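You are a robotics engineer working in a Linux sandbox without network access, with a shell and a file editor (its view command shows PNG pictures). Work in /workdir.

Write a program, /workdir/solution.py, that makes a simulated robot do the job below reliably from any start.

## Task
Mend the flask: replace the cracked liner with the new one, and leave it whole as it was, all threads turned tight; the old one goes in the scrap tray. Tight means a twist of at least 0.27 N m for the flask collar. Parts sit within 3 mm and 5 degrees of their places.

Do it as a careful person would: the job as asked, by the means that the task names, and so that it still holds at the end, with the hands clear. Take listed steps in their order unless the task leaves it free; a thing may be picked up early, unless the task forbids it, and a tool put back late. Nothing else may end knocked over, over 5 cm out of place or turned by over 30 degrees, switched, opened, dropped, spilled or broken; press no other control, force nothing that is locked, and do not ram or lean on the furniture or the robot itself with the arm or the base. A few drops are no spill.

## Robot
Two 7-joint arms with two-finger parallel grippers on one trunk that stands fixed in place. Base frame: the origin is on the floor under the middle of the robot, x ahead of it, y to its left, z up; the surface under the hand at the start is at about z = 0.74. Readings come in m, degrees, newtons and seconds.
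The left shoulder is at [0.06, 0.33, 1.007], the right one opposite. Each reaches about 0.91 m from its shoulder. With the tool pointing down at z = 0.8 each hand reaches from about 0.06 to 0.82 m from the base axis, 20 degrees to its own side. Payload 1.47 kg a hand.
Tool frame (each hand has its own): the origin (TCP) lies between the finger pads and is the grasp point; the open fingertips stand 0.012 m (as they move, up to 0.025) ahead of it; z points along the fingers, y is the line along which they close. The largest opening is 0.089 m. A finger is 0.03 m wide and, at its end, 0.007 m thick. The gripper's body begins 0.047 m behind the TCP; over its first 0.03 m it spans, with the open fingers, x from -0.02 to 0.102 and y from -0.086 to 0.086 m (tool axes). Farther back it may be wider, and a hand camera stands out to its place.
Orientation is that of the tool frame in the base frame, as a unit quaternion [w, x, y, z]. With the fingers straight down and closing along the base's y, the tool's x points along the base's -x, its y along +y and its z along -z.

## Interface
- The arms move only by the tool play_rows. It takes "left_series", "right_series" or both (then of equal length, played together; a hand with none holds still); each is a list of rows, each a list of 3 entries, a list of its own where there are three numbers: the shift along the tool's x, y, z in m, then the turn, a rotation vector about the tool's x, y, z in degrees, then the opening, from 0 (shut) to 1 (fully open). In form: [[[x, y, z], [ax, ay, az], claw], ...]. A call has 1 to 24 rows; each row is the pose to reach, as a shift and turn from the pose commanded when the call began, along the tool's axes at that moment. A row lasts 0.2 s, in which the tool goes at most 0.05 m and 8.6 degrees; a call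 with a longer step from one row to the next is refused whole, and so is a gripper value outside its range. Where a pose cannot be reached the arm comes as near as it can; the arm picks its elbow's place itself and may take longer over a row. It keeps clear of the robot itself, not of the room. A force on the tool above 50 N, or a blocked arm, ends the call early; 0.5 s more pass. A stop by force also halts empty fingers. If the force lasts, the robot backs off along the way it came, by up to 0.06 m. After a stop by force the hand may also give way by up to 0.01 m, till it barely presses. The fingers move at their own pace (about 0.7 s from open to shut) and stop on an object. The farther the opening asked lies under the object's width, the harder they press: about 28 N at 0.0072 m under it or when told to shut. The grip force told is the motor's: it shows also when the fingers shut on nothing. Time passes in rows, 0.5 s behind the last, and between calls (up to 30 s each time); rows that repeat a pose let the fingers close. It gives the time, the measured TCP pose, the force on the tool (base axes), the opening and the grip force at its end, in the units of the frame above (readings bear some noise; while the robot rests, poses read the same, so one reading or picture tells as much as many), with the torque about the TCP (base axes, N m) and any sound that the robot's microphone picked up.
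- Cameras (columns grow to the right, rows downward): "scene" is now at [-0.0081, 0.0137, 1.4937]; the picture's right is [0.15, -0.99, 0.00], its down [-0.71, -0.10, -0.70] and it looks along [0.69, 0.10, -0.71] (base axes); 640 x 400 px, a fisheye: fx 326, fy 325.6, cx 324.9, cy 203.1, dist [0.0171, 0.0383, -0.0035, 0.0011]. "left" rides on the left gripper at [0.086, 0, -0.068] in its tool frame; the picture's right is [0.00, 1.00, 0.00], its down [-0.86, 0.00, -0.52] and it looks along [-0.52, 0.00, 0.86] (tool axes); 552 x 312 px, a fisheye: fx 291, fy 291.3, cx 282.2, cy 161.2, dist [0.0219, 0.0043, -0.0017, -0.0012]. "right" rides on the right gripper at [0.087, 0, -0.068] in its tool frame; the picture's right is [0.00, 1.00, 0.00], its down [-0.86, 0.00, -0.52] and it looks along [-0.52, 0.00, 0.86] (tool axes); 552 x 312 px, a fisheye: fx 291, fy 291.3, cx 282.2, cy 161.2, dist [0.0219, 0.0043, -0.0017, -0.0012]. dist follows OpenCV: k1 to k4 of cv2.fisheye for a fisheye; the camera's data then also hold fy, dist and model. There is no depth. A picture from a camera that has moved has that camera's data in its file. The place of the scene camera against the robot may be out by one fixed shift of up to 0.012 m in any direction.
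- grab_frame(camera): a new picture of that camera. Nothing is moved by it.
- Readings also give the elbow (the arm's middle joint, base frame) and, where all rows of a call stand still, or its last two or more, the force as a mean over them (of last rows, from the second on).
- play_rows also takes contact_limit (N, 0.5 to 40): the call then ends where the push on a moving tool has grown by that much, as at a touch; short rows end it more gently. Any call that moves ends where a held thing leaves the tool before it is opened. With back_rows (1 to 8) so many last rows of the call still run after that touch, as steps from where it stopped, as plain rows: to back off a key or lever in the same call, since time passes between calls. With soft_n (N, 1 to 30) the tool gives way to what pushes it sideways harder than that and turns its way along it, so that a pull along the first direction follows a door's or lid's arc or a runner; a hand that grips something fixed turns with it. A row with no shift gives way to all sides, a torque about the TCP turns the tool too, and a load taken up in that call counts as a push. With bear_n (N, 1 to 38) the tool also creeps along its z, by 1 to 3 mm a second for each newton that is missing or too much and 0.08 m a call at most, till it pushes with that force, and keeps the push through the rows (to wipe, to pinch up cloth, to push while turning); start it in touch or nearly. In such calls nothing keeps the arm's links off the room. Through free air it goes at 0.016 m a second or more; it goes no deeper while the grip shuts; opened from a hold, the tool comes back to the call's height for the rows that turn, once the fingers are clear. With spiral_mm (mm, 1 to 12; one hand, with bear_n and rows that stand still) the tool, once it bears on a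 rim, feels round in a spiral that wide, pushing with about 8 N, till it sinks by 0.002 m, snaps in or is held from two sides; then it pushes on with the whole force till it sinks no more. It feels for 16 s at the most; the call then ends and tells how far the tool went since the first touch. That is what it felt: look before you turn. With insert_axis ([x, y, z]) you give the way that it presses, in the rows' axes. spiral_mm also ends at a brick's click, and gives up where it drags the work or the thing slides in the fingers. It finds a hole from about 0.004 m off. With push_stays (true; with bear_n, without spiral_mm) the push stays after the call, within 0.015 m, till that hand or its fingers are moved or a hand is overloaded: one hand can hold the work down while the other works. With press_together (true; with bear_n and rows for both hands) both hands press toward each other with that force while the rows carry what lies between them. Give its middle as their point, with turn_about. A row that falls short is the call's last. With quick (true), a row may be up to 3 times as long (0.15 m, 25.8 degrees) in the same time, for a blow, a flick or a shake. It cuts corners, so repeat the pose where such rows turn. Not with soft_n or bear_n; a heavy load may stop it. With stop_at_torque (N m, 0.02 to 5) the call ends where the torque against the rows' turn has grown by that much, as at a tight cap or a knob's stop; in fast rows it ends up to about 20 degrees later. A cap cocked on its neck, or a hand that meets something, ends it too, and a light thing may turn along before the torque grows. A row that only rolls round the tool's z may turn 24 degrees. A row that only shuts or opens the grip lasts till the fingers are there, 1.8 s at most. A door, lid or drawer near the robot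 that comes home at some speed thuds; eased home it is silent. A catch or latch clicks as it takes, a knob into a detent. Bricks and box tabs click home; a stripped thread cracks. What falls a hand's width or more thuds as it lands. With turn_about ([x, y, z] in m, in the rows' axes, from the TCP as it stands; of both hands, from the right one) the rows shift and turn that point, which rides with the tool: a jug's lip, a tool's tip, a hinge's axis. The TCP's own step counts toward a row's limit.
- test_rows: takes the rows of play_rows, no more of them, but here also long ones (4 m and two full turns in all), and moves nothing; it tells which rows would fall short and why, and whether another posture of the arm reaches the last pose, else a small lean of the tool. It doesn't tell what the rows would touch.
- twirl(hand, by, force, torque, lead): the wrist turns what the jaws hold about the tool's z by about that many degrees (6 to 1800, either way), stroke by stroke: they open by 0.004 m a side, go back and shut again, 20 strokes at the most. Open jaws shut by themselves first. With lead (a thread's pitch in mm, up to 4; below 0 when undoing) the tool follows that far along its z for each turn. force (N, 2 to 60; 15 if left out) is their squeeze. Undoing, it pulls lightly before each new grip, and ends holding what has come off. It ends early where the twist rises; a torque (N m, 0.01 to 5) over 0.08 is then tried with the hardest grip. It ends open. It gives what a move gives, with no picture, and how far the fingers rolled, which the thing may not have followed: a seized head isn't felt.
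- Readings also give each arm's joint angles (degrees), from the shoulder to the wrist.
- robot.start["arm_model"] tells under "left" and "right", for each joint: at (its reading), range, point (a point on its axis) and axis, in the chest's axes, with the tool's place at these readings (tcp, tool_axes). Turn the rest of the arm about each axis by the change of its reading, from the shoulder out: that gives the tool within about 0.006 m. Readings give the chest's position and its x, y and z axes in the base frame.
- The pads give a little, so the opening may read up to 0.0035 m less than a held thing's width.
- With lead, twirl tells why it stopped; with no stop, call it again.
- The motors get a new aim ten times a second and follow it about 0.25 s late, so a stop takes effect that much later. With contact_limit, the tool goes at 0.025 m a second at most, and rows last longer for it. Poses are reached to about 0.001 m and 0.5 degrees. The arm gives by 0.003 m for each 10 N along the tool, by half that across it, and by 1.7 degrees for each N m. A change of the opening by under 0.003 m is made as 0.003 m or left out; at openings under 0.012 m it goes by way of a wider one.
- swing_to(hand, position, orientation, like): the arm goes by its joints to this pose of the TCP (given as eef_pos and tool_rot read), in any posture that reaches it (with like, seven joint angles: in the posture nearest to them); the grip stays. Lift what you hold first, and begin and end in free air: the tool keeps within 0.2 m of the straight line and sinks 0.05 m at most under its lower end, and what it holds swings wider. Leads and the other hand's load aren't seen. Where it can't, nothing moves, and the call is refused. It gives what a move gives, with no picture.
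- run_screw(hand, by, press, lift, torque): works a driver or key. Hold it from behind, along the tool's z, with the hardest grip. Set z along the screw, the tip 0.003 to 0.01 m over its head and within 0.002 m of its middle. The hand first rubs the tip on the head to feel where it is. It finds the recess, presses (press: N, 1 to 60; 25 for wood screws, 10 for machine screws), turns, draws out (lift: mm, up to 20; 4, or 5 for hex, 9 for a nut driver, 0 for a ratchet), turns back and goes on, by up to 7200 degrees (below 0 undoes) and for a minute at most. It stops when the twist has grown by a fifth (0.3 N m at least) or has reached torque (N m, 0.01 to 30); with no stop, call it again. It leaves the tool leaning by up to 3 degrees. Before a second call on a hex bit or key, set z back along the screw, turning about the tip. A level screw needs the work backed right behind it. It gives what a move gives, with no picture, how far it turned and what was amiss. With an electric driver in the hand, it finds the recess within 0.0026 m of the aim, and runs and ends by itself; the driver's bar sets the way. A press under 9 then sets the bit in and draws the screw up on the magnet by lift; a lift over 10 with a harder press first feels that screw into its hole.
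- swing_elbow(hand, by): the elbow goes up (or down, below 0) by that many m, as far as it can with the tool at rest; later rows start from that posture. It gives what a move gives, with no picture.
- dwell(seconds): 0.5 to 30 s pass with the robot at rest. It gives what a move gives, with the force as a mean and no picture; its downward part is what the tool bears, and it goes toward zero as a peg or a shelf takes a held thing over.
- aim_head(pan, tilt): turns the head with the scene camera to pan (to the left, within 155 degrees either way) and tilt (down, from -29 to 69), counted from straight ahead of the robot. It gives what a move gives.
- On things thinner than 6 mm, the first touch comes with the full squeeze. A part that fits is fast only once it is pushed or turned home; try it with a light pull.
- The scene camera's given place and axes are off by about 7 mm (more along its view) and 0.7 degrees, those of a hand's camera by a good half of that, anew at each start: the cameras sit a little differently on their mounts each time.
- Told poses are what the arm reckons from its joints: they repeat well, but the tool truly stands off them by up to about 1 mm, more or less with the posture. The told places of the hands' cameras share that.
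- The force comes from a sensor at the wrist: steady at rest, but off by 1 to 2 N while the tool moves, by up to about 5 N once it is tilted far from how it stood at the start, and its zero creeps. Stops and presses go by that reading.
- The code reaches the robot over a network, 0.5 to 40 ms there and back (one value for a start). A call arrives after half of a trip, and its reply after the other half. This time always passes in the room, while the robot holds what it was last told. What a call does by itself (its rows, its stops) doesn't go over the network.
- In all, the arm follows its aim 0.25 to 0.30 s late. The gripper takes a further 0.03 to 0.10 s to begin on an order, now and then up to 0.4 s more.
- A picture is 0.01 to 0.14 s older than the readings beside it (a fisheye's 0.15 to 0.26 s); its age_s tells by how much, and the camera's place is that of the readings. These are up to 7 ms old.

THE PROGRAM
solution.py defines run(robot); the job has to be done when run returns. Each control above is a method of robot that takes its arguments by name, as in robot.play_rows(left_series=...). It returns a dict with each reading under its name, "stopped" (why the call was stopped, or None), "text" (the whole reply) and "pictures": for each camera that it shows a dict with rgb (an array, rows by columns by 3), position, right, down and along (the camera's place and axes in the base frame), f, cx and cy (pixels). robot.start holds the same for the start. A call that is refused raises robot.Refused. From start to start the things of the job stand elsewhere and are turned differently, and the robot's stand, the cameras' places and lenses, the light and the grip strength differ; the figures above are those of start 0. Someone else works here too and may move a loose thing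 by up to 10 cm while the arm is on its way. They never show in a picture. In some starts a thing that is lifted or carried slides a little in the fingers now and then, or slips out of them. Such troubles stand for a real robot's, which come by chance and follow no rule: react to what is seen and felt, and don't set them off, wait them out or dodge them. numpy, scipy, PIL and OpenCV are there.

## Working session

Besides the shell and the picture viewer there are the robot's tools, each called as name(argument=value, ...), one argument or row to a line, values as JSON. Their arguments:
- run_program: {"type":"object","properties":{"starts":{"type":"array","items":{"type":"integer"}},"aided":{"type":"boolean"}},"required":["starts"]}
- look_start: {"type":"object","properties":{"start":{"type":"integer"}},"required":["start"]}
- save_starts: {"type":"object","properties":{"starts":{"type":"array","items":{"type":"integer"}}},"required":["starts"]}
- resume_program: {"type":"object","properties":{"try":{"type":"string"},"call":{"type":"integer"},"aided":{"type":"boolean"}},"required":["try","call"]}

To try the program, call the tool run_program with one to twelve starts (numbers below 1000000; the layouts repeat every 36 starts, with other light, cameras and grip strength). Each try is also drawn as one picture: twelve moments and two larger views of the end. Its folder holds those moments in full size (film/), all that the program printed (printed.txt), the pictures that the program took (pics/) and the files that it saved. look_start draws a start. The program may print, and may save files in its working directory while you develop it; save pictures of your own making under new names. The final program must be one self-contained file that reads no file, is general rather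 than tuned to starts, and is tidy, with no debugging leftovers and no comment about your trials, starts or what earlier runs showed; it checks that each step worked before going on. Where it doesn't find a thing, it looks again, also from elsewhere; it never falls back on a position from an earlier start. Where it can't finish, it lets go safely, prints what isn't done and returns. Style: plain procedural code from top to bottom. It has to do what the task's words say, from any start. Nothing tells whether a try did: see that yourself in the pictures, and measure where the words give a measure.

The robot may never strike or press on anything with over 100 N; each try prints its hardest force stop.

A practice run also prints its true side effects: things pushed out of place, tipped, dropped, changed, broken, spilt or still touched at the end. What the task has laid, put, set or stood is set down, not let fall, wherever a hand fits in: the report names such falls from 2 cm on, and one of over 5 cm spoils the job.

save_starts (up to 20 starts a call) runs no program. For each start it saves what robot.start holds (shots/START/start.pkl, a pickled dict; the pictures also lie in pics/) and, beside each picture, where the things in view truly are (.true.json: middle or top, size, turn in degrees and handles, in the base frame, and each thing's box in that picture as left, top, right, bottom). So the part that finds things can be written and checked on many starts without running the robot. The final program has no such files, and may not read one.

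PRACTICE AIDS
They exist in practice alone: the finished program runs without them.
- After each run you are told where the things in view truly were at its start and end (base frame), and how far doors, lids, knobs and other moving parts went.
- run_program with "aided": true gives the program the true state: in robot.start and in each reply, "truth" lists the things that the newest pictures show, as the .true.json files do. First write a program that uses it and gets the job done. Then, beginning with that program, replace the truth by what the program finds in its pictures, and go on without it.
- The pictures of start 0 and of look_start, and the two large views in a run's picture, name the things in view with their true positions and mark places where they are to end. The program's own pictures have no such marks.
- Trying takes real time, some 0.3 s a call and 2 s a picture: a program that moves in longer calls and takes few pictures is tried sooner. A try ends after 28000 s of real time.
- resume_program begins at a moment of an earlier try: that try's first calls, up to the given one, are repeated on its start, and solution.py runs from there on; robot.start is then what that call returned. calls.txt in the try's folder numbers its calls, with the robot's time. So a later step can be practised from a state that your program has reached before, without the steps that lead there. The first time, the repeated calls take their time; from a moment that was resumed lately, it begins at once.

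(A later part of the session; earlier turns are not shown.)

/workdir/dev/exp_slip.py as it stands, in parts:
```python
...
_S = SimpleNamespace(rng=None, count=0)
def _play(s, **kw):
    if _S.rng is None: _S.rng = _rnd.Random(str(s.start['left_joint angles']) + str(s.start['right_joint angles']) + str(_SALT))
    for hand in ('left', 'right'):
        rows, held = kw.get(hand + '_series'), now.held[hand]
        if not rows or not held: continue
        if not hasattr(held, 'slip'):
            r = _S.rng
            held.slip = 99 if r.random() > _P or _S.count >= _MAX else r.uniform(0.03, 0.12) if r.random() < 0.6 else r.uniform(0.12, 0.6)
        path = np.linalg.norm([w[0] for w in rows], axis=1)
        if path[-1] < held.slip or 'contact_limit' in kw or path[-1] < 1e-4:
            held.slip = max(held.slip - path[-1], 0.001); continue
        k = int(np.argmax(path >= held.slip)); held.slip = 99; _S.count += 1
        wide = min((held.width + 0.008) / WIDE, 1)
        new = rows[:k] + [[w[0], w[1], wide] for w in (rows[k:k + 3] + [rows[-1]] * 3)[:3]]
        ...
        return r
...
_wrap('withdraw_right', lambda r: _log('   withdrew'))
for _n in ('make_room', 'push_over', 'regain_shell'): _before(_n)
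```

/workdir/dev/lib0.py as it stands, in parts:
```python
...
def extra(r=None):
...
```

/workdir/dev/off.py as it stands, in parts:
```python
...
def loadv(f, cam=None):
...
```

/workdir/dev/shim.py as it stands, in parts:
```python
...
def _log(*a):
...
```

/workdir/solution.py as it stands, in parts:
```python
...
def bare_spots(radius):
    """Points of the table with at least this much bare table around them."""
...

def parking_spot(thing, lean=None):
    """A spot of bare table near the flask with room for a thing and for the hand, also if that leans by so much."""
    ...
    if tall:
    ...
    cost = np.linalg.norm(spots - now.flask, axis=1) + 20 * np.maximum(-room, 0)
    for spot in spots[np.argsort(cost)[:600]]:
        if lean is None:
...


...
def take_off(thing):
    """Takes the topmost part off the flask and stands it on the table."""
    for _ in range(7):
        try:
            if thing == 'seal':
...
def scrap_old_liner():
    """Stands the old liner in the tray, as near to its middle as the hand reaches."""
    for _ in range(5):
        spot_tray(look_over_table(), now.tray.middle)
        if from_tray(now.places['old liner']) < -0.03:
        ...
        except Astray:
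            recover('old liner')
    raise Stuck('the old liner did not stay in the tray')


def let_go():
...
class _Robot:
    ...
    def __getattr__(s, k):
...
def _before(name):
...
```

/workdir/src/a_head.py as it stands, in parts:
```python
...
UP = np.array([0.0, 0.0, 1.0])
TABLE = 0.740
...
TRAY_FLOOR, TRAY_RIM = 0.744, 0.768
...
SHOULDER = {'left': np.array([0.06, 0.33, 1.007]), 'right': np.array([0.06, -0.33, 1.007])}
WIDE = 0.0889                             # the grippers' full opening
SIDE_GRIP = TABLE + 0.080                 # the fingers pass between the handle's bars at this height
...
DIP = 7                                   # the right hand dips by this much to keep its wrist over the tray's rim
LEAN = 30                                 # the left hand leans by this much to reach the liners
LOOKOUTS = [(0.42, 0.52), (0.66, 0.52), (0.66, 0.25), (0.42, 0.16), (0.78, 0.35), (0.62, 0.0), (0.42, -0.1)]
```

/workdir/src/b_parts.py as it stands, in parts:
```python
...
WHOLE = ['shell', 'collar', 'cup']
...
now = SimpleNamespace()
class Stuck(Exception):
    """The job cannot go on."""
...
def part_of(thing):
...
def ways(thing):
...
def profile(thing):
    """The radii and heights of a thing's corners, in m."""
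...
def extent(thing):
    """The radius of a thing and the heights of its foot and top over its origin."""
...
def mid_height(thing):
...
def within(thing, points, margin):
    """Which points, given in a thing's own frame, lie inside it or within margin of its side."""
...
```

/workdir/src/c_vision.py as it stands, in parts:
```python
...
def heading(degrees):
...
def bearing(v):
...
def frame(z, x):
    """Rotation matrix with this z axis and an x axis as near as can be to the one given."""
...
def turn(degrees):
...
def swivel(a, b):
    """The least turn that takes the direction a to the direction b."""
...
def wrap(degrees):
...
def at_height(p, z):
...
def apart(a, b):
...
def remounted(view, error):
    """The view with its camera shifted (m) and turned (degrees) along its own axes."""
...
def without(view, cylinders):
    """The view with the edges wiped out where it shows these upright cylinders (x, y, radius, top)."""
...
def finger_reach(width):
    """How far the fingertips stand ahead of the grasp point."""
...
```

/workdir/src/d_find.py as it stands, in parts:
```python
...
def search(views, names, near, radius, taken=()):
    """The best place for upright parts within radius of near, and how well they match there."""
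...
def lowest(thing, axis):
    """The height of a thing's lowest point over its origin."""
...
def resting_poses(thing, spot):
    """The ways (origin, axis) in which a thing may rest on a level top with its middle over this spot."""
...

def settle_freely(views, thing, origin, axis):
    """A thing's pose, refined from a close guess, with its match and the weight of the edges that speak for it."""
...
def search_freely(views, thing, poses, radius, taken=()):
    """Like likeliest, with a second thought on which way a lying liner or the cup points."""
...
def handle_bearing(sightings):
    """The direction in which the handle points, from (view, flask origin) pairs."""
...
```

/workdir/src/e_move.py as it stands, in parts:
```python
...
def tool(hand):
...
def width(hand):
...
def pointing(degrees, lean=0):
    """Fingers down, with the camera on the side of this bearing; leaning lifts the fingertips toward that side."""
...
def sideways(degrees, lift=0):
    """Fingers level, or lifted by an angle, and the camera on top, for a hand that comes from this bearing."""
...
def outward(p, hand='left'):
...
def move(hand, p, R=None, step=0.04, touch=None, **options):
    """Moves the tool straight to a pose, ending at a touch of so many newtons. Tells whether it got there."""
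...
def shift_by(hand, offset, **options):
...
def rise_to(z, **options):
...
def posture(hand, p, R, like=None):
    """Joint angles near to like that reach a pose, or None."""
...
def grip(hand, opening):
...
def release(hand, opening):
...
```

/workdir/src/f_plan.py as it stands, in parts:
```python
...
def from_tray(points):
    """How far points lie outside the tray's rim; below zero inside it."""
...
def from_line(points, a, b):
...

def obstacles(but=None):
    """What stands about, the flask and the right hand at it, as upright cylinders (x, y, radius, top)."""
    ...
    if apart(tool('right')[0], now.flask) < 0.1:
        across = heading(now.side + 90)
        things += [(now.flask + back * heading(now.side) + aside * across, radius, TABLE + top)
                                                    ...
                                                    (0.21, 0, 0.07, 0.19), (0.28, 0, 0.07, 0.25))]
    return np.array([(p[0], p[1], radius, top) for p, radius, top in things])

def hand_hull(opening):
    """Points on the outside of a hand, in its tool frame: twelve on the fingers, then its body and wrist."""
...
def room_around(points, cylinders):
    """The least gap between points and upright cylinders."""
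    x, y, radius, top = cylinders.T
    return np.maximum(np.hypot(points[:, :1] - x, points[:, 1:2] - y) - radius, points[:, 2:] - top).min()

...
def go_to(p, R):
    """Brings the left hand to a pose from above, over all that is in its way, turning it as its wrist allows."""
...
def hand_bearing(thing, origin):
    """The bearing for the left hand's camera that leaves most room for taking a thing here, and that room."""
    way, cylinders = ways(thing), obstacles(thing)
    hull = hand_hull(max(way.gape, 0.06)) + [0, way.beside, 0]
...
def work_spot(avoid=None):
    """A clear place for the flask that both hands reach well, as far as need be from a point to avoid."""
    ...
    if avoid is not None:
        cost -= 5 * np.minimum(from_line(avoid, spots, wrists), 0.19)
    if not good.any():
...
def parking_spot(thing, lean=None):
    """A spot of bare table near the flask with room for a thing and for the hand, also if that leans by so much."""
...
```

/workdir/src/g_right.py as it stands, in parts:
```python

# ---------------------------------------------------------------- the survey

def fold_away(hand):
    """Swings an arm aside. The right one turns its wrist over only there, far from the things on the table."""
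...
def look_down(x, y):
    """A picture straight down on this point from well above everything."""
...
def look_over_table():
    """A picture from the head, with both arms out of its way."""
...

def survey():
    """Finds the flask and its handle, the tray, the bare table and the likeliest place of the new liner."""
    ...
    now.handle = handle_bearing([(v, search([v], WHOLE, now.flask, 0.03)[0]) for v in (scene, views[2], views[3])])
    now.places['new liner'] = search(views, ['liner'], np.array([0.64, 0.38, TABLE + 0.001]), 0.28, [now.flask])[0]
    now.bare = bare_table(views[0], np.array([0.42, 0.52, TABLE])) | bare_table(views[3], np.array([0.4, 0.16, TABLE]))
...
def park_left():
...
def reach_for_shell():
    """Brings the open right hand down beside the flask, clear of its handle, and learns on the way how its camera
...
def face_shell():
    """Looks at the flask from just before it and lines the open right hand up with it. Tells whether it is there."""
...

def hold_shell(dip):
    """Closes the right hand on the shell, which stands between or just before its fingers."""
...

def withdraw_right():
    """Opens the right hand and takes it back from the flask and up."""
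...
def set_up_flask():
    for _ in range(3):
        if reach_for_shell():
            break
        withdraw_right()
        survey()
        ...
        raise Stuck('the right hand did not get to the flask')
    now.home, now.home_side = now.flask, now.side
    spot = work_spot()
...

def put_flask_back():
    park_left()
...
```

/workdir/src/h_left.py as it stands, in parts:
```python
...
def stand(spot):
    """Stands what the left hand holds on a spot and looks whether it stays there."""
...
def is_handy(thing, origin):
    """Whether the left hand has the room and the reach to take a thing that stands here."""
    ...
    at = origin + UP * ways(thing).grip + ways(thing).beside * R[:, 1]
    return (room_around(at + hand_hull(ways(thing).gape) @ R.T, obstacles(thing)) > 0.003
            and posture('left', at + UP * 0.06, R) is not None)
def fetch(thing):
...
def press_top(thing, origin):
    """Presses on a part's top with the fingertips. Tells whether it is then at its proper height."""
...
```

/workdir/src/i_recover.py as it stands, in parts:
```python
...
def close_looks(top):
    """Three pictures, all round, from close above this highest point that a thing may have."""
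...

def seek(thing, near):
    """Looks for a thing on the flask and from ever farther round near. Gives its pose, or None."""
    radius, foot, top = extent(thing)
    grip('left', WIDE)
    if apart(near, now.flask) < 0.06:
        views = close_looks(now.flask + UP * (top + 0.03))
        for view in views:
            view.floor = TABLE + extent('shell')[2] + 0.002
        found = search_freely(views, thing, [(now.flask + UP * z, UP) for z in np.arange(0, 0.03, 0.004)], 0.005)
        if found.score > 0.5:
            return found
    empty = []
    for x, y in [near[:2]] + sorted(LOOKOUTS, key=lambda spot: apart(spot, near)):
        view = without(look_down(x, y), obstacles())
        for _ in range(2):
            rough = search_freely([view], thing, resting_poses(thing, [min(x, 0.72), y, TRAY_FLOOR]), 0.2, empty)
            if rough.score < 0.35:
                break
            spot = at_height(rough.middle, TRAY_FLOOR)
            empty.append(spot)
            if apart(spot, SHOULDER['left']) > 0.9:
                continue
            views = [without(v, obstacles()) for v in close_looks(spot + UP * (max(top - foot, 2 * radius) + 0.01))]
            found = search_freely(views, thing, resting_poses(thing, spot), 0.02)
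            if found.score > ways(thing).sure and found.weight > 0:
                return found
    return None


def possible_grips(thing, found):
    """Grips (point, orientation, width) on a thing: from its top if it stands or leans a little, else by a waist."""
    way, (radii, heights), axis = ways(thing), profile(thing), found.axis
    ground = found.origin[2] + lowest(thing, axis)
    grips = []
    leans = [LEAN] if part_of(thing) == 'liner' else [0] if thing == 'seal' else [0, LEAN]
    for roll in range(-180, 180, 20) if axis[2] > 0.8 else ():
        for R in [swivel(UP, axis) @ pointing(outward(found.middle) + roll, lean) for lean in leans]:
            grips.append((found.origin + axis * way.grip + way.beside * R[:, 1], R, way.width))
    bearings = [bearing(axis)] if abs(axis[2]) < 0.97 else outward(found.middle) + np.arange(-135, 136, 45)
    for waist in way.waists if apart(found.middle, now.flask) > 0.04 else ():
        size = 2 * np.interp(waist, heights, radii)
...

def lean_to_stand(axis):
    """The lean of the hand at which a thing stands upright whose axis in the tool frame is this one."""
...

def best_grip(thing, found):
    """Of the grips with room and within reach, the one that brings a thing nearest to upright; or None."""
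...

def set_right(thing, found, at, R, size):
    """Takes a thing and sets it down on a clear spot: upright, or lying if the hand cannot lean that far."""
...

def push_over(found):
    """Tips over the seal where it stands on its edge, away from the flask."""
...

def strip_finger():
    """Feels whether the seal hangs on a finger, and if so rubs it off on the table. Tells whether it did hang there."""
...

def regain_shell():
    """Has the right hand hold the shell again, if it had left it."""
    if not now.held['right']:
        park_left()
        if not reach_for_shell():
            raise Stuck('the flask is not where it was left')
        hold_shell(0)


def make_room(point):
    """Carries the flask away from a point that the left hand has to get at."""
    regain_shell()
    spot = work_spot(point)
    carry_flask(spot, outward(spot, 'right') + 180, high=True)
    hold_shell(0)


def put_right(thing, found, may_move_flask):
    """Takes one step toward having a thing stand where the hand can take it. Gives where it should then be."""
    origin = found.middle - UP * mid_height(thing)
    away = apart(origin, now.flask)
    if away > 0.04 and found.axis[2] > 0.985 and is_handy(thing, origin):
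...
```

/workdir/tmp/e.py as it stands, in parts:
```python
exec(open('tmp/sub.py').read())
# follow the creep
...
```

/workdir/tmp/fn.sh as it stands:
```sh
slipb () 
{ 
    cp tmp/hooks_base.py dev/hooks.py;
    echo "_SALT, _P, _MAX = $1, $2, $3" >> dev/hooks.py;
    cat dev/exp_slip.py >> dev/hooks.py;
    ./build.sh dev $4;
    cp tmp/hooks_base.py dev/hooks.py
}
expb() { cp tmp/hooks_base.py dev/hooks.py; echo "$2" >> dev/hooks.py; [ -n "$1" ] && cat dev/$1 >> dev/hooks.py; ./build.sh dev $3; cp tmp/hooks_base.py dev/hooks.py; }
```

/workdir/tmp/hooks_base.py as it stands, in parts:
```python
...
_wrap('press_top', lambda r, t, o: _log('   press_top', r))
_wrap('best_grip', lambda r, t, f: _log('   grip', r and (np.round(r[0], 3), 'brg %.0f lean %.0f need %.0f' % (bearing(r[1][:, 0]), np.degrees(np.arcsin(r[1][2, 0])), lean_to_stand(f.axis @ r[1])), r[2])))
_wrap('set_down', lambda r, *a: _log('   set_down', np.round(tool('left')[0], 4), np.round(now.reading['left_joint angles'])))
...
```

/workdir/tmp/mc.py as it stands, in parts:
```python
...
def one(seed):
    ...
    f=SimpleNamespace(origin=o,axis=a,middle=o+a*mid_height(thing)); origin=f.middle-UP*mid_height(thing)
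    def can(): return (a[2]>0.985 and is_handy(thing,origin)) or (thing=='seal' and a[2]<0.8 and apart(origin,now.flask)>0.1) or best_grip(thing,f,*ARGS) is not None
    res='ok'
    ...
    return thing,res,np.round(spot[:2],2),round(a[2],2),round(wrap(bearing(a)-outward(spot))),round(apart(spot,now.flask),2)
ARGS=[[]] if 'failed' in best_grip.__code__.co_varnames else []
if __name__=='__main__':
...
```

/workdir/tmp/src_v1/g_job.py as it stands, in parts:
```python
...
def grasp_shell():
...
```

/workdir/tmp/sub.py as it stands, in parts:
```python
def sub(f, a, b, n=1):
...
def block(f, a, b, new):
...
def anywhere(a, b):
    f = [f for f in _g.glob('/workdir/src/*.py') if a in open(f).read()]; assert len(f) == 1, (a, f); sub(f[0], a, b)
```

```bash
cd /workdir; cp -r src tmp/src_055; python3 - <<'EOF'
exec(open('tmp/sub.py').read())
def ablock(a,b,new):
    f=[f for f in _g.glob('/workdir/src/*.py') if a in open(f).read()]; assert len(f)==1,(a,f); block(f[0],a,b,new)
open('tmp/sub.py','a').write('''
def ablock(a, b, new):
    f = [f for f in _g.glob('/workdir/src/*.py') if a in open(f).read()]; assert len(f) == 1, (a, f); block(f[0], a, b, new)
''')
# obstacles
ablock('def obstacles(but=None):','        across = heading(now.side + 90)','''def obstacles(but=()):
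    """What stands about, the flask and the right hand at it, as upright cylinders (x, y, radius, top)."""
    things = [(origin, extent(t)[0], origin[2] + extent(t)[2]) for t, origin in now.places.items() if t not in but]
    if 'flask' not in but:
        things += [(now.flask, 0.045, TABLE + max(extent(t)[2] for t in now.stack)),
                   (now.flask + 0.07 * heading(now.handle), 0.025, TABLE + 0.115)]
    if 'right hand' not in but and apart(tool('right')[0], now.flask) < 0.1:
''')
anywhere("for p, radius, top in things])","for p, radius, top in things]).reshape(-1, 4)")
anywhere("points[:, 2:] - top).min()","points[:, 2:] - top).min(initial=1)")
anywhere("ways(thing), obstacles(thing)","ways(thing), obstacles([thing])")
anywhere("@ R.T, obstacles(thing)) > 0.003","@ R.T, obstacles([thing])) > 0.003")
anywhere("np.minimum(from_line(avoid, spots, wrists), 0.19)","np.minimum(from_line(avoid, spots, wrists), 0.25)")
# flask
ablock('def survey():',"    now.places['new liner'] = search",'''def find_flask(scene, views):
    """Finds the whole flask and its handle in the head's picture, or else in those from the left hand."""
    for chosen in ([scene], views):
        origin, score = search(chosen, WHOLE, np.array([0.6, 0.05, TABLE]), 0.45)
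        if score > 0.5:
            now.flask = origin
            now.handle = handle_bearing([(v, search([v], WHOLE, origin, 0.03)[0]) for v in [scene] + views[-2:]])
            return
    raise Stuck('the flask was not found standing whole')


def survey():
    """Finds the flask, the tray, the bare table and the likeliest place of the new liner."""
    scene = look_over_table()
    views = [look_down(x, y) for x, y in LOOKOUTS[:4]]
    find_flask(scene, views)
''')
ablock('def hold_shell(dip):','def withdraw_right():','''def grasp_shell(dip):
    """Closes the right hand on the shell, which stands between or just before its fingers. Tells whether it has it."""
    release('right', WIDE)
    for _ in range(3):
        at = at_height(now.flask + (0.002 + 0.0006 * dip) * heading(now.side), SIDE_GRIP)
        if move('right', at, sideways(now.side, -dip), touch=3, step=0.004):
            grip('right', 0)
            if abs(width('right') - 0.0794) < 0.003:
                now.held['right'] = SimpleNamespace(thing='flask', width=width('right'))
                return True
            grip('right', WIDE)
        move('right', at_height(now.flask + 0.075 * heading(now.side), SIDE_GRIP), sideways(now.side, -DIP), step=0.01)
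        if not face_shell():
            break
    return False


def hold_shell(dip):
    if not grasp_shell(dip):
        raise Stuck('the right hand did not get hold of the shell')


def carry_flask(to, side, high=False):
    """Carries the flask just above the table and sets it down, with the right hand on this side of it."""
    hand = at_height(to + 0.006 * heading(side), SIDE_GRIP)
    for _ in range(4):
        hold_shell(DIP)
        # Once it is lifted the hand needs less dip, which keeps its wrist away from a joint's end.
        lift, dip = (0.045, 0) if high or from_tray(np.linspace(now.flask, to, 20)).min() < 0.06 else (0.018, 4)
        try:
            move('right', now.aim['right'][0] + UP * lift, sideways(now.side, -dip), step=0.01)
            if not move('right', hand + UP * lift, sideways(side, -dip), step=0.02):
                raise Stuck('the flask could not be carried')
            if all(move('right', hand + UP * z, sideways(side, -DIP), step=0.002, touch=3) for z in (0.006, -0.012)):
                raise Stuck('the flask found no table under it')
        except Astray:
            pass
        finally:
            p, R = tool('right')
            turned = wrap(bearing(-R[:, 2]) - now.side)
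            now.side, now.handle = now.side + turned, now.handle + turned
            now.flask = at_height(p - 0.006 * heading(now.side), TABLE)
        # A flask that has slid down in the grip hangs on a finger by its handle till the hand is lowered.
        release('right', WIDE)
        move('right', at_height(p, SIDE_GRIP), sideways(now.side, -DIP), step=0.002, touch=6)
        if apart(now.flask, to) < 0.01 and abs(wrap(now.side - side)) < 5:
            return
    raise Stuck('the flask keeps slipping')


''')
anywhere("""        if reach_for_shell():
            break
        withdraw_right()""","""        if reach_for_shell() and grasp_shell(DIP):
            break
        withdraw_right()""")
anywhere("now.home, now.home_side = now.flask, now.side","now.home, now.home_handle = now.flask, now.handle")
ablock('def put_flask_back():','\n\n# ------' if False else None,'''def regain_shell():
    """Has the right hand hold the shell again, if it had left it."""
    if not now.held['right']:
        park_left()
        if not reach_for_shell():
            raise Stuck('the flask is not where it was left')
        hold_shell(0)


def put_flask_back():
    """Carries the flask to where it stood, and looks whether it stands there whole."""
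    park_left()
    for _ in range(3):
        regain_shell()
        carry_flask(now.home, now.side + wrap(now.home_handle - now.handle))
        withdraw_right()
        find_flask(look_over_table(), [look_down(x, y) for x, y in LOOKOUTS[2:4]])
        if apart(now.flask, now.home) < 0.04:
            return
    raise Stuck('the flask did not stay in its place')
''')
EOF
tail -c 300 tmp/src_055/g_right.py; head -5 src/h_left.py; grep -h "search v5 cup 1 0.45" runs/05[045]*/log.txt | sed 's/.*score//' | awk '{gsub(/[\[\]]/," "); print $1, sqrt($3*$3+$4*$4)}' | sort -k2 -n | tail -3;  grep -h "put_flask_back$" runs/05[045]*/log.txt | grep search | sed 's/.*score//' | awk '{gsub(/[\[\]]/," "); print $1, sqrt($3*$3+$4*$4)}' | sort -n | head -5
```

```text
sk(now.home, now.home_side)
    withdraw_right()
    scene = look_over_table()
    if search([scene], WHOLE, now.flask, 0.03)[1] < 0.5:
        if search([look_down(*now.flask[:2] - [0.15, 0])], WHOLE, now.flask, 0.03)[1] < 0.4:
            raise Stuck('the flask does not stand whole in its place')


# ---------------------------------------------------------------- the left hand and the loose parts

def hand_pose(thing, origin):
0.79 25.1032
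0.77 31.0098
0.80 31.753
0.15 146.07
0.22 168.076
0.63 5.11077
0.67 11.5974
0.67 13.0495
```

```bash
cd /workdir; python3 - <<'EOF'
exec(open('tmp/sub.py').read())
anywhere("if apart(now.flask, now.home) < 0.04:","if apart(now.flask, now.home) < 0.05:")
anywhere('''def settle_freely(views''','''def perched_poses(thing, foot):
    """The ways (origin, axis) in which a thing may have come down on the flask that stands here."""
    axes = [UP] + [turn(tilt * heading(degrees)) @ UP for tilt in (16, 34) for degrees in range(0, 360, 40)]
    return [(foot + UP * (mid_height(thing) + z) - axis * mid_height(thing), axis)
            for z in np.linspace(0, max(ways(thing).entry, 0.04), 8) for axis in axes]


def settle_freely(views''')
block(I,'def seek(thing, near):','def lean_to_stand','''def seek(thing, near):
    """Looks for a thing on the flask and from ever farther round near. Gives its pose, or None."""
    radius, foot, top = extent(thing)
    grip('left', WIDE)
    if apart(near, now.flask) < 0.12:
        views = close_looks(now.flask + UP * (top + max(ways(thing).entry, 0.04)))
        for view in views:
            view.floor = TABLE + extent('shell')[2] + 0.002
        found = search_freely(views, thing, perched_poses(thing, now.flask), 0.02)
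        if found.score > ways(thing).sure:
            return found
    empty = []
    for x, y in [near[:2]] + sorted(LOOKOUTS, key=lambda spot: apart(spot, near)):
        view = without(look_down(x, y), obstacles())
        for _ in range(2):
            rough = search_freely([view], thing, resting_poses(thing, [min(x, 0.72), y, TRAY_FLOOR]), 0.2, empty)
            if rough.score < 0.35:
                break
            spot = at_height(rough.middle, TRAY_FLOOR)
            empty.append(spot)
            if apart(spot, SHOULDER['left']) > 0.9 or spot[0] < 0.22:
                continue
            try:
                views = [without(v, obstacles()) for v in close_looks(spot + UP * (max(top - foot, 2 * radius) + 0.01))]
            except Stuck:
                continue
            found = search_freely(views, thing, resting_poses(thing, spot), 0.02)
            if found.score > ways(thing).sure and found.weight > 0:
                return found
    return None


def is_on_edge(thing, found):
    return thing == 'seal' and found.axis[2] <= 0.8


def is_on_flask(thing, found):
    return found.origin[2] + lowest(thing, found.axis) > TABLE + 0.06 or apart(found.middle, now.flask) < 0.03


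def possible_grips(thing, found):
    """Grips (point, orientation, width) on a thing: from its top if it stands or leans a little, else by a waist.
    For a seal on its edge they are the poses from which it can be pushed over."""
    way, (radii, heights), axis = ways(thing), profile(thing), found.axis
    if is_on_edge(thing, found):
        return [(found.middle + UP * (0.012 + finger_reach(0)) - 0.025 * R[:, 1], R, 0)
                for R in [pointing(bearing(axis) + degrees) for degrees in (-110, -90, -70, 70, 90, 110)]]
    ground = found.origin[2] + lowest(thing, axis)
    grips = []
    leans = [LEAN] if part_of(thing) == 'liner' else [0] if thing == 'seal' else [0, LEAN]
    for roll in range(-180, 180, 20) if axis[2] > 0.7 else ():
        for R in [swivel(UP, axis) @ pointing(outward(found.middle) + roll, lean) for lean in leans]:
            grips.append((found.origin + axis * way.grip + way.beside * R[:, 1], R, way.width))
    bearings = [bearing(axis)] if abs(axis[2]) < 0.97 else outward(found.middle) + np.arange(-135, 136, 45)
    for waist in way.waists:
        size = 2 * np.interp(waist, heights, radii)
        for R in [pointing(degrees, lean) for degrees in bearings for lean in (-25, -10, 10, 30, 50)]:
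            at = found.origin + axis * waist - 0.01 * R[:, 2]
            grips.append((at_height(at, max(at[2], ground + 0.002 - (hand_hull(size) @ R.T)[:, 2].min())), R, size))
    return grips


''')
block(I,'def best_grip(thing, found):','def set_right','''def best_grip(thing, found, tried, but=()):
    """Of the untried grips with room and within reach, the one that brings a thing nearest to upright; or None."""
    rated = []
    for at, R, size in possible_grips(thing, found):
        if any(np.linalg.norm(at - p) < 0.015 and np.linalg.norm(R - Q) < 0.3 for p, Q, _ in tried):
            continue
        hull = at + hand_hull(min(ways(thing).gape + size - ways(thing).width, WIDE)) @ R.T
        body = (hull[12:] - found.origin) @ frame(found.axis, np.array([0.9, 0.3, 0.2]))
        room = room_around(hull, obstacles(['flask'] if is_on_flask(thing, found) else but))
        if room > 0.003 and not within(thing, body, 0.004).any():
            lean = lean_to_stand(found.axis @ R) if size else 0
            rated.append((lean - 1000 * min(room, 0.03), at, R, size))
    for _, at, R, size in sorted(rated, key=lambda r: r[0]):
        if posture('left', at, R) is not None:
            return at, R, size
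    return None


''')
block(I,'def push_over(found):','def strip_finger','''def push_over(at, R):
    """Tips over the seal where it stands on its edge."""
    grip('left', 0)
    go_to(at + UP * 0.03, R)
    if move('left', at, step=0.004, touch=3):
        shift_by('left', 0.033 * R[:, 1], step=0.004, touch=4)


''')
block(I,'def regain_shell():',None,'''def make_room(thing, found, tried):
    """Takes away what keeps the left hand from a thing: the right hand, another part or the flask."""
    others = sorted(now.places, key=lambda other: apart(now.places[other], found.middle))
    for but in [['right hand']] + [[other] for other in others] + [['right hand', 'flask']]:
        if best_grip(thing, found, tried, but):
            break
    else:
        if not best_grip(thing, found, tried, others + but):
            raise Stuck('the hand cannot get at the %s' % thing)
        if others and apart(now.places[others[0]], found.middle) < apart(now.flask, found.middle):
            but = others[:1]
    if 'flask' in but:
        regain_shell()
        spot = work_spot(found.middle)
        carry_flask(spot, outward(spot, 'right') + 180, high=True)
        hold_shell(0)
    elif 'right hand' in but:
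        withdraw_right()
    else:
        move_aside(but[0], thing, found)


def move_aside(other, thing, found):
    """Parks another part away from a thing that has gone astray."""
    try:
        fetch(other)
        now.places[thing] = at_height(found.middle, TABLE - extent(thing)[1])
        stand(parking_spot(other))
    except Astray:
        recover(other)
    now.places.pop(thing, None)


def put_right(thing, found, tried):
    """Takes one step toward having a thing stand where the hand can take it. Gives where it should then be."""
    origin = found.middle - UP * mid_height(thing)
    if not is_on_flask(thing, found) and found.axis[2] > 0.985 and is_handy(thing, origin):
        now.places[thing] = origin
    elif thing == 'seal' and apart(origin, now.flask) < 0.006:
        go_to(now.flask + UP * 0.25, pointing(now.side))
        if press_top(thing, origin):
            now.stack.append(thing)
    elif chosen := best_grip(thing, found, tried):
        tried.append(chosen)
        if not is_on_edge(thing, found):
            return set_right(thing, found, *chosen)
        push_over(*chosen[:2])
    else:
        make_room(thing, found, tried)
    return origin


def recover(thing):
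    """Finds a thing that has gone astray and stands it on the table. A seal round the neck is pressed back instead."""
    near, holding, tried = now.places.pop(thing, now.aim['left'][0]), bool(now.held['right']), []
    now.stack = [t for t in now.stack if t != thing]
    grip('left', max(width('left'), ways(thing).gape))
    rise_to(1.05, step=0.02)
    for _ in range(14):
        if thing == 'seal' and strip_finger():
            near = now.aim['left'][0]
        elif found := seek(thing, near):
            try:
                near = put_right(thing, found, tried)
            except Astray:
                near = now.places.pop(thing, now.aim['left'][0])
        elif now.held['right']:
            withdraw_right()
            near = now.flask + 0.13 * heading(now.side)
        else:
            raise Stuck('the %s was not found' % thing)
        if thing in now.places or thing in now.stack:
            return regain_shell() if holding else None
    raise Stuck('the %s could not be stood up' % thing)
''')
sub('/workdir/tmp/hooks_base.py',"lambda r, t, f: _log('   grip', r and","lambda r, t, f, *a: _log('   grip', a[1:], r and")
EOF
cat > tmp/pf.py <<'EOF'
exec(open('/workdir/dev/off.py').read())
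import re,time
from multiprocessing import Pool
jobs=[]
for d in sorted(glob.glob('runs/0[345]*_start*')):
    try: L=open(d+'/log.txt').read().split('\n')
    except OSError: continue
    for i,l in enumerate(L):
        m=re.search(r'free v(\d+) (.*?) 3 \[(.*?)\].*true (.*)',l)
        if m and float(m[3].split()[2])>0.815 and glob.glob(d+'/v%03d.pkl'%int(m[1])): jobs.append((d,int(m[1]),m[2],m[4],l.split('score')[1][:5]))
def f(j):
    d,n,th,tr,old=j
    vs=[loadv(d+'/v%03d.pkl'%k) for k in (n-2,n-1,n)]; st=vs[0].extra['state']
    if any(apart(v.tool[0],st['flask'])>0.02 for v in vs): return None
    vs=[remounted(v,st['mount']['left']) for v in vs]
    for v in vs: v.floor=TABLE+0.138
    t=time.time(); r=search_freely(vs,th,perched_poses(th,st['flask']),0.02)
    return d[5:],n,th,r.middle.round(3),'tilt %.0f s %.2f w %.0f'%(np.degrees(np.arccos(r.axis[2])),r.score,r.weight),'old',old,'true',tr,'%.0fs'%(time.time()-t)
for r in Pool(2).map(f,jobs,1):
    if r: print(*r)
EOF
OMP_NUM_THREADS=1 timeout 560 python3 tmp/pf.py
```

```text
048_start18 38 seal [0.436 0.079 0.905] tilt 8 s 0.65 w 102 old  0.65 true [0.438, 0.078, 0.904] 3 25s
048_start3 29 old liner [0.436 0.08  0.836] tilt 1 s 0.74 w 295 old  0.74 true [0.437, 0.077, 0.837] 0 48s
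048_start3 32 old liner [0.434 0.08  0.837] tilt 2 s 0.75 w 300 old  0.75 true [0.436, 0.077, 0.837] 0 48s
054_start87 48 old liner [0.417 0.119 0.838] tilt 2 s 0.71 w 281 old  0.71 true [0.419, 0.119, 0.837] 0 56s
055_start93 27 collar [0.425 0.086 0.907] tilt 0 s 0.69 w 245 old  0.69 true [0.426, 0.086, 0.907] 0 42s
055_start95 23 cup [0.447 0.107 0.933] tilt 15 s 0.35 w -6 old  0.19 true [0.46, 0.393, 0.763] 180 23s
055_start98 48 collar [0.401 0.143 0.919] tilt 33 s 0.71 w 251 old  0.32 true [0.402, 0.143, 0.92] 34 41s
```

```bash
cd /workdir; python3 - <<'EOF'
exec(open('tmp/sub.py').read())
anywhere("""        if found.score > ways(thing).sure:
            return found
    empty""","""        if found.score > 0.55:
            return found
    empty""")
anywhere("    for waist in way.waists:\n","    for waist in () if is_on_flask(found) else way.waists:\n")
anywhere('''def is_on_flask(thing, found):
    return found.origin[2] + lowest(thing, found.axis) > TABLE + 0.06 or apart(found.middle, now.flask) < 0.03
''','''def is_on_flask(found):
    return apart(found.middle, now.flask) < 0.05
''')
sub(I,"is_on_flask(thing, found)","is_on_flask(found)",0)
anywhere("""        stand(parking_spot(other))
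    except Astray:
        recover(other)
    now.places.pop(thing, None)
""","""        try:
            stand(parking_spot(other))
        finally:
            del now.places[thing]
    except Astray:
        recover(other)
""")
anywhere("    if not is_on_flask(found) and found.axis[2] > 0.985 and is_handy(thing, origin):","    if found.axis[2] > 0.985 and parking_room(thing, origin) > -0.04 and is_handy(thing, origin):")
ablock("def parking_spot(thing, lean=None):","    for spot in spots[np.argsort(cost)",'''def parking_room(thing, spots):
    """By how much a thing on these spots keeps clear of the right arm, of other things and of their ways."""
    tall = part_of(thing) == 'liner'
    room = [from_line(spots, now.flask, now.flask + heading(now.side)) - 0.19, spots[..., 1] - now.flask[1] + 0.02]
    if tall:
        room.append(from_line(spots, now.flask, now.home) - 0.17)
    for other, origin in now.places.items():
        gap = 0.17 if tall or part_of(other) == 'liner' else extent(thing)[0] + extent(other)[0] + 0.045
        room.append(np.linalg.norm((spots - origin)[..., :2], axis=-1) - gap)
        if tall and part_of(other) == 'liner':
            room += [from_line(spots, now.flask, origin) - 0.13, from_line(origin, now.flask, spots) - 0.13]
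    return np.min(room, axis=0)


def parking_spot(thing, lean=None):
    """A spot of bare table near the flask with room for a thing and for the hand, also if that leans by so much."""
    radius, foot, _ = extent(thing)
    tall = part_of(thing) == 'liner'
    nearest, farthest = (0.45, 0.66) if lean is not None else (0.40, 0.72) if tall else (0.27, 0.60)
    spots = bare_spots(max(radius + 0.025, 0.05))
    reach = np.linalg.norm((spots - SHOULDER['left'])[:, :2], axis=1)
    spots = spots[(reach > nearest) & (reach < farthest)]
    cost = np.linalg.norm(spots - now.flask, axis=1) + 20 * np.maximum(-parking_room(thing, spots), 0)
''')
anywhere("""            recover('old liner')
    raise Stuck""","""            recover('old liner')
            if now.held['right'] or apart(now.flask, now.home) > 0.05:
                put_flask_back()
    raise Stuck""")
anywhere("""    for _ in range(5):
        spot_tray""","""    for _ in range(7):
        spot_tray""")
sub('/workdir/dev/exp_slip.py',"('make_room', 'push_over', 'regain_shell'): _before(_n)","('regain_shell',): _before(_n)\n_wrap('make_room', lambda r, *a: _log('   made room'))\n_wrap('move_aside', lambda r, *a: _log('   moved aside', a[0]))\n_wrap('push_over', lambda r, *a: _log('   pushed'))")
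# flask slips: short opening while the hand rises
sub('/workdir/dev/exp_slip.py',"        path = np.linalg.norm(","""        if hand == 'right':
            if held.slip < 9 and len(rows) <= 6 and rows[-1][0][0] > 0.01 and 'contact_limit' not in kw:
                held.slip = 99; _S.count += 1; _log('!! SLIP flask')
                _Robot.__getattr__(s, 'play_rows')(**kw)
                _Robot.__getattr__(s, 'play_rows')(right_series=[[[0, 0, 0], [0, 0, 0], 0.0825 / WIDE]])
                return _Robot.__getattr__(s, 'play_rows')(right_series=[[[0, 0, 0], [0, 0, 0], 0]])
            continue
        path = np.linalg.norm(""")
EOF
. tmp/fn.sh; slipb 2 0.22 3; python3 -m pyflakes solution.py 2>&1 | head; OMP_NUM_THREADS=1 python3 - <<'EOF'
import re
s=open('/workdir/tmp/mc.py').read().replace("ARGS=[[]] if 'failed' in best_grip.__code__.co_varnames else []","ARGS=[[]]").replace(" or (thing=='seal' and a[2]<0.8 and apart(origin,now.flask)>0.1)","")
open('/workdir/tmp/mc.py','w').write(s)
EOF
OMP_NUM_THREADS=1 python3 tmp/mc.py 600 reach several | sed 's/np.float64//g; s/array//'
```

```text
1864 solution.py
python3.13: No module named pyflakes
cup {'ok': 102, 'flask': 8, 'right arm': 16, 'neighbour': 1}
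stopper {'ok': 68, 'neighbour': 9, 'right arm': 13, 'flask': 12}
collar {'right arm': 12, 'ok': 101, 'neighbour': 4, 'flask': 6}
seal {'ok': 96, 'right arm': 10, 'flask': 16, 'neighbour': 3}
old liner {'ok': 43, 'flask': 4, 'neighbour': 3}
new liner {'ok': 53, 'flask': 1, 'right arm': 1, 'neighbour': 1}
13.884656190872192
```

run_program(
  starts=[100,101,102,103,104,105,106,107,108,109,110,111],
  aided=true,
)

```text
start 100: the program ran to its end; ended at 1115 s after 627 calls; force stops 1, the hardest at 50 N; side effects: none; picture: runs/058_start100/film.png
truly, at the start (base frame, m): flask shell middle [0.558, 0.045, 0.808], turned -108.0 degrees; new liner middle [0.668, 0.34, 0.838], turned 118.0 degrees; flask cup middle [0.552, 0.024, 0.939], turned -108.0 degrees; flask collar middle [0.552, 0.024, 0.898], turned -108.0 degrees; scrap tray top [0.62, -0.146, 0.744], turned -72.0 degrees
truly, at the end (base frame, m): flask shell middle [0.56, 0.041, 0.808], turned -109.0 degrees; flask cup middle [0.553, 0.021, 0.939], turned -104.0 degrees; flask collar middle [0.553, 0.021, 0.898], turned -70.0 degrees; cracked liner middle [0.588, -0.16, 0.833], turned -106.0 degrees; brass frog middle [0.58, -0.43, 0.776], turned -93.0 degrees; soap bar middle [0.44, -0.31, 0.751], turned -97.0 degrees
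The flask is mended and the old liner is in the scrap tray.

start 101: the program ran to its end; ended at 629 s after 295 calls; force stops 0; side effects: wj cup is still touched; picture: runs/058_start101/film.png
truly, at the start (base frame, m): flask shell middle [0.677, 0.166, 0.808], turned -66.0 degrees; new liner middle [0.53, 0.309, 0.838], turned 16.0 degrees; flask cup middle [0.686, 0.146, 0.939], turned -66.0 degrees; flask collar middle [0.686, 0.146, 0.898], turned -66.0 degrees; scrap tray top [0.628, -0.18, 0.744], turned -93.0 degrees; flask board middle [0.525, 0.373, 0.754], turned -86.0 degrees
truly, at the end (base frame, m): flask shell middle [0.422, 0.097, 0.808], turned -56.0 degrees; new liner middle [0.53, 0.309, 0.838], turned 16.0 degrees; stopper middle [0.435, 0.079, 0.933], turned -56.0 degrees; flask collar middle [0.435, 0.079, 0.898], turned -56.0 degrees; scrap tray top [0.628, -0.18, 0.744], turned -93.0 degrees; brass frog middle [0.53, -0.43, 0.776], turned -93.0 degrees; scrap tray middle [0.628, -0.18, 0.755], turned -93.0 degrees
Stopped: the cup was not found. Not done: take off the cup, take off the stopper, take off the collar, take off the seal, take off the old liner, fit the new liner, fit the seal, fit the collar, fit the stopper, fit the cup, put the flask back, scrap the old liner.

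start 102: the program ran to its end; ended at 1080 s after 563 calls; force stops 0; side effects: none; picture: runs/058_start102/film.png
truly, at the start (base frame, m): flask shell middle [0.652, 0.121, 0.808], turned -42.0 degrees; new liner middle [0.662, 0.357, 0.838], turned 4.0 degrees; flask cup middle [0.668, 0.106, 0.939], turned -42.0 degrees; flask collar middle [0.668, 0.106, 0.898], turned -42.0 degrees; scrap tray top [0.679, -0.144, 0.744], turned -91.0 degrees
truly, at the end (base frame, m): flask shell middle [0.656, 0.119, 0.808], turned -47.0 degrees; flask cup middle [0.67, 0.103, 0.939], turned -58.0 degrees; flask collar middle [0.67, 0.103, 0.898], turned 3.0 degrees; cracked liner middle [0.617, -0.148, 0.833], turned -55.0 degrees; scrap tray top [0.679, -0.144, 0.744], turned -91.0 degrees; brass frog middle [0.63, -0.38, 0.776], turned -93.0 degrees; soap bar middle [0.49, -0.26, 0.751], turned -97.0 degrees
The flask is mended and the old liner is in the scrap tray.

start 103: the program ran to its end; ended at 1121 s after 647 calls; force stops 0; side effects: none; picture: runs/058_start103/film.png
truly, at the start (base frame, m): flask shell middle [0.672, 0.172, 0.808], turned -41.0 degrees; new liner middle [0.743, 0.391, 0.838], turned -97.0 degrees; flask cup middle [0.688, 0.158, 0.939], turned -41.0 degrees; flask collar middle [0.688, 0.158, 0.898], turned -41.0 degrees; scrap tray top [0.705, -0.068, 0.744], turned -86.0 degrees; soap bar middle [0.49, -0.21, 0.751], turned -97.0 degrees
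truly, at the end (base frame, m): flask shell middle [0.671, 0.17, 0.808], turned -46.0 degrees; flask cup middle [0.687, 0.154, 0.939], turned -51.0 degrees; flask collar middle [0.687, 0.154, 0.898], turned 3.0 degrees; cracked liner middle [0.658, -0.061, 0.833], turned -43.0 degrees; scrap tray top [0.705, -0.068, 0.744], turned -86.0 degrees; brass frog middle [0.63, -0.33, 0.776], turned -93.0 degrees; soap bar middle [0.49, -0.21, 0.751], turned -97.0 degrees
The flask is mended and the old liner is in the scrap tray.

start 104: the program ran to its end; ended at 1228 s after 658 calls; force stops 0; side effects: none; picture: runs/058_start104/film.png
truly, at the start (base frame, m): flask shell middle [0.647, 0.175, 0.808], turned -118.0 degrees; new liner middle [0.601, 0.409, 0.838], turned -158.0 degrees; flask cup middle [0.637, 0.156, 0.939], turned -118.0 degrees; flask collar middle [0.637, 0.156, 0.898], turned -118.0 degrees; scrap tray top [0.571, -0.102, 0.744], turned -96.0 degrees
truly, at the end (base frame, m): flask shell middle [0.646, 0.171, 0.808], turned -115.0 degrees; flask cup middle [0.637, 0.151, 0.939], turned -115.0 degrees; flask collar middle [0.637, 0.151, 0.898], turned 176.0 degrees; cracked liner middle [0.557, -0.093, 0.833], turned -62.0 degrees; brass frog middle [0.53, -0.38, 0.776], turned -93.0 degrees
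The flask is mended and the old liner is in the scrap tray.

start 105: the program ran to its end; ended at 1069 s after 603 calls; force stops 0; side effects: none; picture: runs/058_start105/film.png
truly, at the start (base frame, m): flask shell middle [0.662, 0.106, 0.808], turned -105.0 degrees; new liner middle [0.562, 0.372, 0.838], turned -172.0 degrees; flask cup middle [0.656, 0.085, 0.939], turned -105.0 degrees; flask collar middle [0.656, 0.085, 0.898], turned -105.0 degrees; scrap tray top [0.607, -0.098, 0.744], turned -102.0 degrees; soap bar middle [0.39, -0.26, 0.751], turned -97.0 degrees; scrap tray middle [0.607, -0.098, 0.755], turned -102.0 degrees
truly, at the end (base frame, m): flask shell middle [0.662, 0.101, 0.808], turned -105.0 degrees; flask cup middle [0.657, 0.08, 0.939], turned -109.0 degrees; flask collar middle [0.657, 0.08, 0.898], turned -68.0 degrees; cracked liner middle [0.614, -0.105, 0.833], turned -100.0 degrees; scrap tray top [0.607, -0.098, 0.744], turned -102.0 degrees; brass frog middle [0.53, -0.38, 0.776], turned -93.0 degrees
The flask is mended and the old liner is in the scrap tray.

start 106: the program ran to its end; ended at 774 s after 338 calls; force stops 0; side effects: none; picture: runs/058_start106/film.png
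truly, at the start (base frame, m): flask shell middle [0.692, 0.23, 0.808], turned -93.0 degrees; new liner middle [0.7, 0.453, 0.838], turned -72.0 degrees; flask cup middle [0.691, 0.208, 0.939], turned -93.0 degrees; flask collar middle [0.691, 0.208, 0.898], turned -93.0 degrees; scrap tray top [0.674, -0.005, 0.744], turned -102.0 degrees
truly, at the end (base frame, m): flask shell middle [0.432, 0.101, 0.808], turned -84.0 degrees; new liner middle [0.7, 0.453, 0.838], turned -72.0 degrees; stopper middle [0.434, 0.079, 0.933], turned -84.0 degrees; flask collar middle [0.434, 0.079, 0.898], turned -84.0 degrees; scrap tray top [0.674, -0.005, 0.744], turned -102.0 degrees; brass frog middle [0.58, -0.28, 0.776], turned -93.0 degrees
Stopped: the cup was not found. Not done: take off the cup, take off the stopper, take off the collar, take off the seal, take off the old liner, fit the new liner, fit the seal, fit the collar, fit the stopper, fit the cup, put the flask back, scrap the old liner.

start 107: the program ran to its end; ended at 1223 s after 652 calls; force stops 0; side effects: none; picture: runs/058_start107/film.png
truly, at the start (base frame, m): flask shell middle [0.576, 0.123, 0.808], turned -81.0 degrees; new liner middle [0.55, 0.276, 0.838], turned 121.0 degrees; flask cup middle [0.579, 0.101, 0.939], turned -81.0 degrees; flask collar middle [0.579, 0.101, 0.898], turned -81.0 degrees; scrap tray top [0.564, -0.163, 0.744], turned -77.0 degrees; soap bar middle [0.39, -0.31, 0.751], turned -97.0 degrees; scrap tray middle [0.564, -0.163, 0.755], turned -77.0 degrees
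truly, at the end (base frame, m): flask shell middle [0.58, 0.12, 0.808], turned -84.0 degrees; flask cup middle [0.582, 0.098, 0.939], turned -82.0 degrees; flask collar middle [0.582, 0.098, 0.898], turned -32.0 degrees; cracked liner middle [0.568, -0.159, 0.833], turned 150.0 degrees; scrap tray top [0.564, -0.163, 0.744], turned -77.0 degrees; brass frog middle [0.53, -0.43, 0.776], turned -93.0 degrees
The flask is mended and the old liner is in the scrap tray.

start 108: the program ran to its end; ended at 1042 s after 585 calls; force stops 0; side effects: none; picture: runs/058_start108/film.png
truly, at the start (base frame, m): flask shell middle [0.606, 0.081, 0.808], turned -101.0 degrees; new liner middle [0.713, 0.392, 0.838], turned 49.0 degrees; flask cup middle [0.602, 0.06, 0.939], turned -101.0 degrees; flask collar middle [0.602, 0.06, 0.898], turned -101.0 degrees; scrap tray top [0.67, -0.165, 0.744], turned -97.0 degrees; soap bar middle [0.44, -0.31, 0.751], turned -97.0 degrees
truly, at the end (base frame, m): flask shell middle [0.607, 0.081, 0.808], turned -99.0 degrees; flask cup middle [0.602, 0.059, 0.939], turned -117.0 degrees; flask collar middle [0.603, 0.059, 0.898], turned -46.0 degrees; cracked liner middle [0.593, -0.152, 0.833], turned -98.0 degrees; scrap tray top [0.67, -0.165, 0.744], turned -97.0 degrees; brass frog middle [0.58, -0.43, 0.776], turned -93.0 degrees; soap bar middle [0.44, -0.31, 0.751], turned -97.0 degrees
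The flask is mended and the old liner is in the scrap tray.

start 109: the program ran to its end; ended at 1046 s after 566 calls; force stops 0; side effects: none; picture: runs/058_start109/film.png
truly, at the start (base frame, m): flask shell middle [0.653, 0.039, 0.808], turned -85.0 degrees; new liner middle [0.677, 0.31, 0.838], turned 166.0 degrees; flask cup middle [0.655, 0.017, 0.939], turned -85.0 degrees; flask collar middle [0.655, 0.017, 0.898], turned -85.0 degrees; scrap tray top [0.698, -0.137, 0.744], turned -80.0 degrees; soap bar middle [0.49, -0.31, 0.751], turned -97.0 degrees
truly, at the end (base frame, m): flask shell middle [0.655, 0.035, 0.808], turned -85.0 degrees; flask cup middle [0.657, 0.013, 0.939], turned -79.0 degrees; flask collar middle [0.657, 0.013, 0.898], turned -32.0 degrees; cracked liner middle [0.633, -0.138, 0.833], turned -57.0 degrees; scrap tray top [0.698, -0.137, 0.744], turned -80.0 degrees; brass frog middle [0.63, -0.43, 0.776], turned -93.0 degrees; soap bar middle [0.49, -0.31, 0.751], turned -97.0 degrees
The flask is mended and the old liner is in the scrap tray.

start 110: the program ran to its end; ended at 1391 s after 698 calls; force stops 0; side effects: none; picture: runs/058_start110/film.png
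truly, at the start (base frame, m): flask shell middle [0.654, 0.138, 0.808], turned -61.0 degrees; new liner middle [0.608, 0.406, 0.838], turned 52.0 degrees; flask cup middle [0.664, 0.118, 0.939], turned -61.0 degrees; flask collar middle [0.664, 0.118, 0.898], turned -61.0 degrees; scrap tray top [0.667, -0.138, 0.744], turned -75.0 degrees; soap bar middle [0.44, -0.26, 0.751], turned -97.0 degrees
truly, at the end (base frame, m): flask shell middle [0.631, 0.119, 0.808], turned -34.0 degrees; flask cup middle [0.648, 0.107, 0.939], turned -35.0 degrees; flask collar middle [0.649, 0.107, 0.898], turned 106.0 degrees; cracked liner middle [0.606, -0.15, 0.833], turned -145.0 degrees; scrap tray top [0.667, -0.138, 0.744], turned -75.0 degrees; brass frog middle [0.58, -0.38, 0.776], turned -93.0 degrees; soap bar middle [0.44, -0.26, 0.751], turned -97.0 degrees
The flask is mended and the old liner is in the scrap tray.

start 111: the program ran to its end; ended at 999 s after 526 calls; force stops 0; side effects: none; picture: runs/058_start111/film.png
truly, at the start (base frame, m): flask shell middle [0.6, 0.036, 0.808], turned -151.0 degrees; new liner middle [0.687, 0.377, 0.838], turned -154.0 degrees; flask cup middle [0.581, 0.026, 0.939], turned -151.0 degrees; flask collar middle [0.581, 0.026, 0.898], turned -151.0 degrees; scrap tray top [0.577, -0.194, 0.744], turned -97.0 degrees; soap bar middle [0.39, -0.31, 0.751], turned -97.0 degrees
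truly, at the end (base frame, m): flask shell middle [0.604, 0.039, 0.808], turned -152.0 degrees; flask cup middle [0.585, 0.028, 0.939], turned -163.0 degrees; flask collar middle [0.585, 0.028, 0.898], turned 100.0 degrees; cracked liner middle [0.563, -0.183, 0.833], turned -153.0 degrees; brass frog middle [0.53, -0.43, 0.776], turned -93.0 degrees; scrap tray middle [0.577, -0.194, 0.755], turned -97.0 degrees
The flask is mended and the old liner is in the scrap tray.
```

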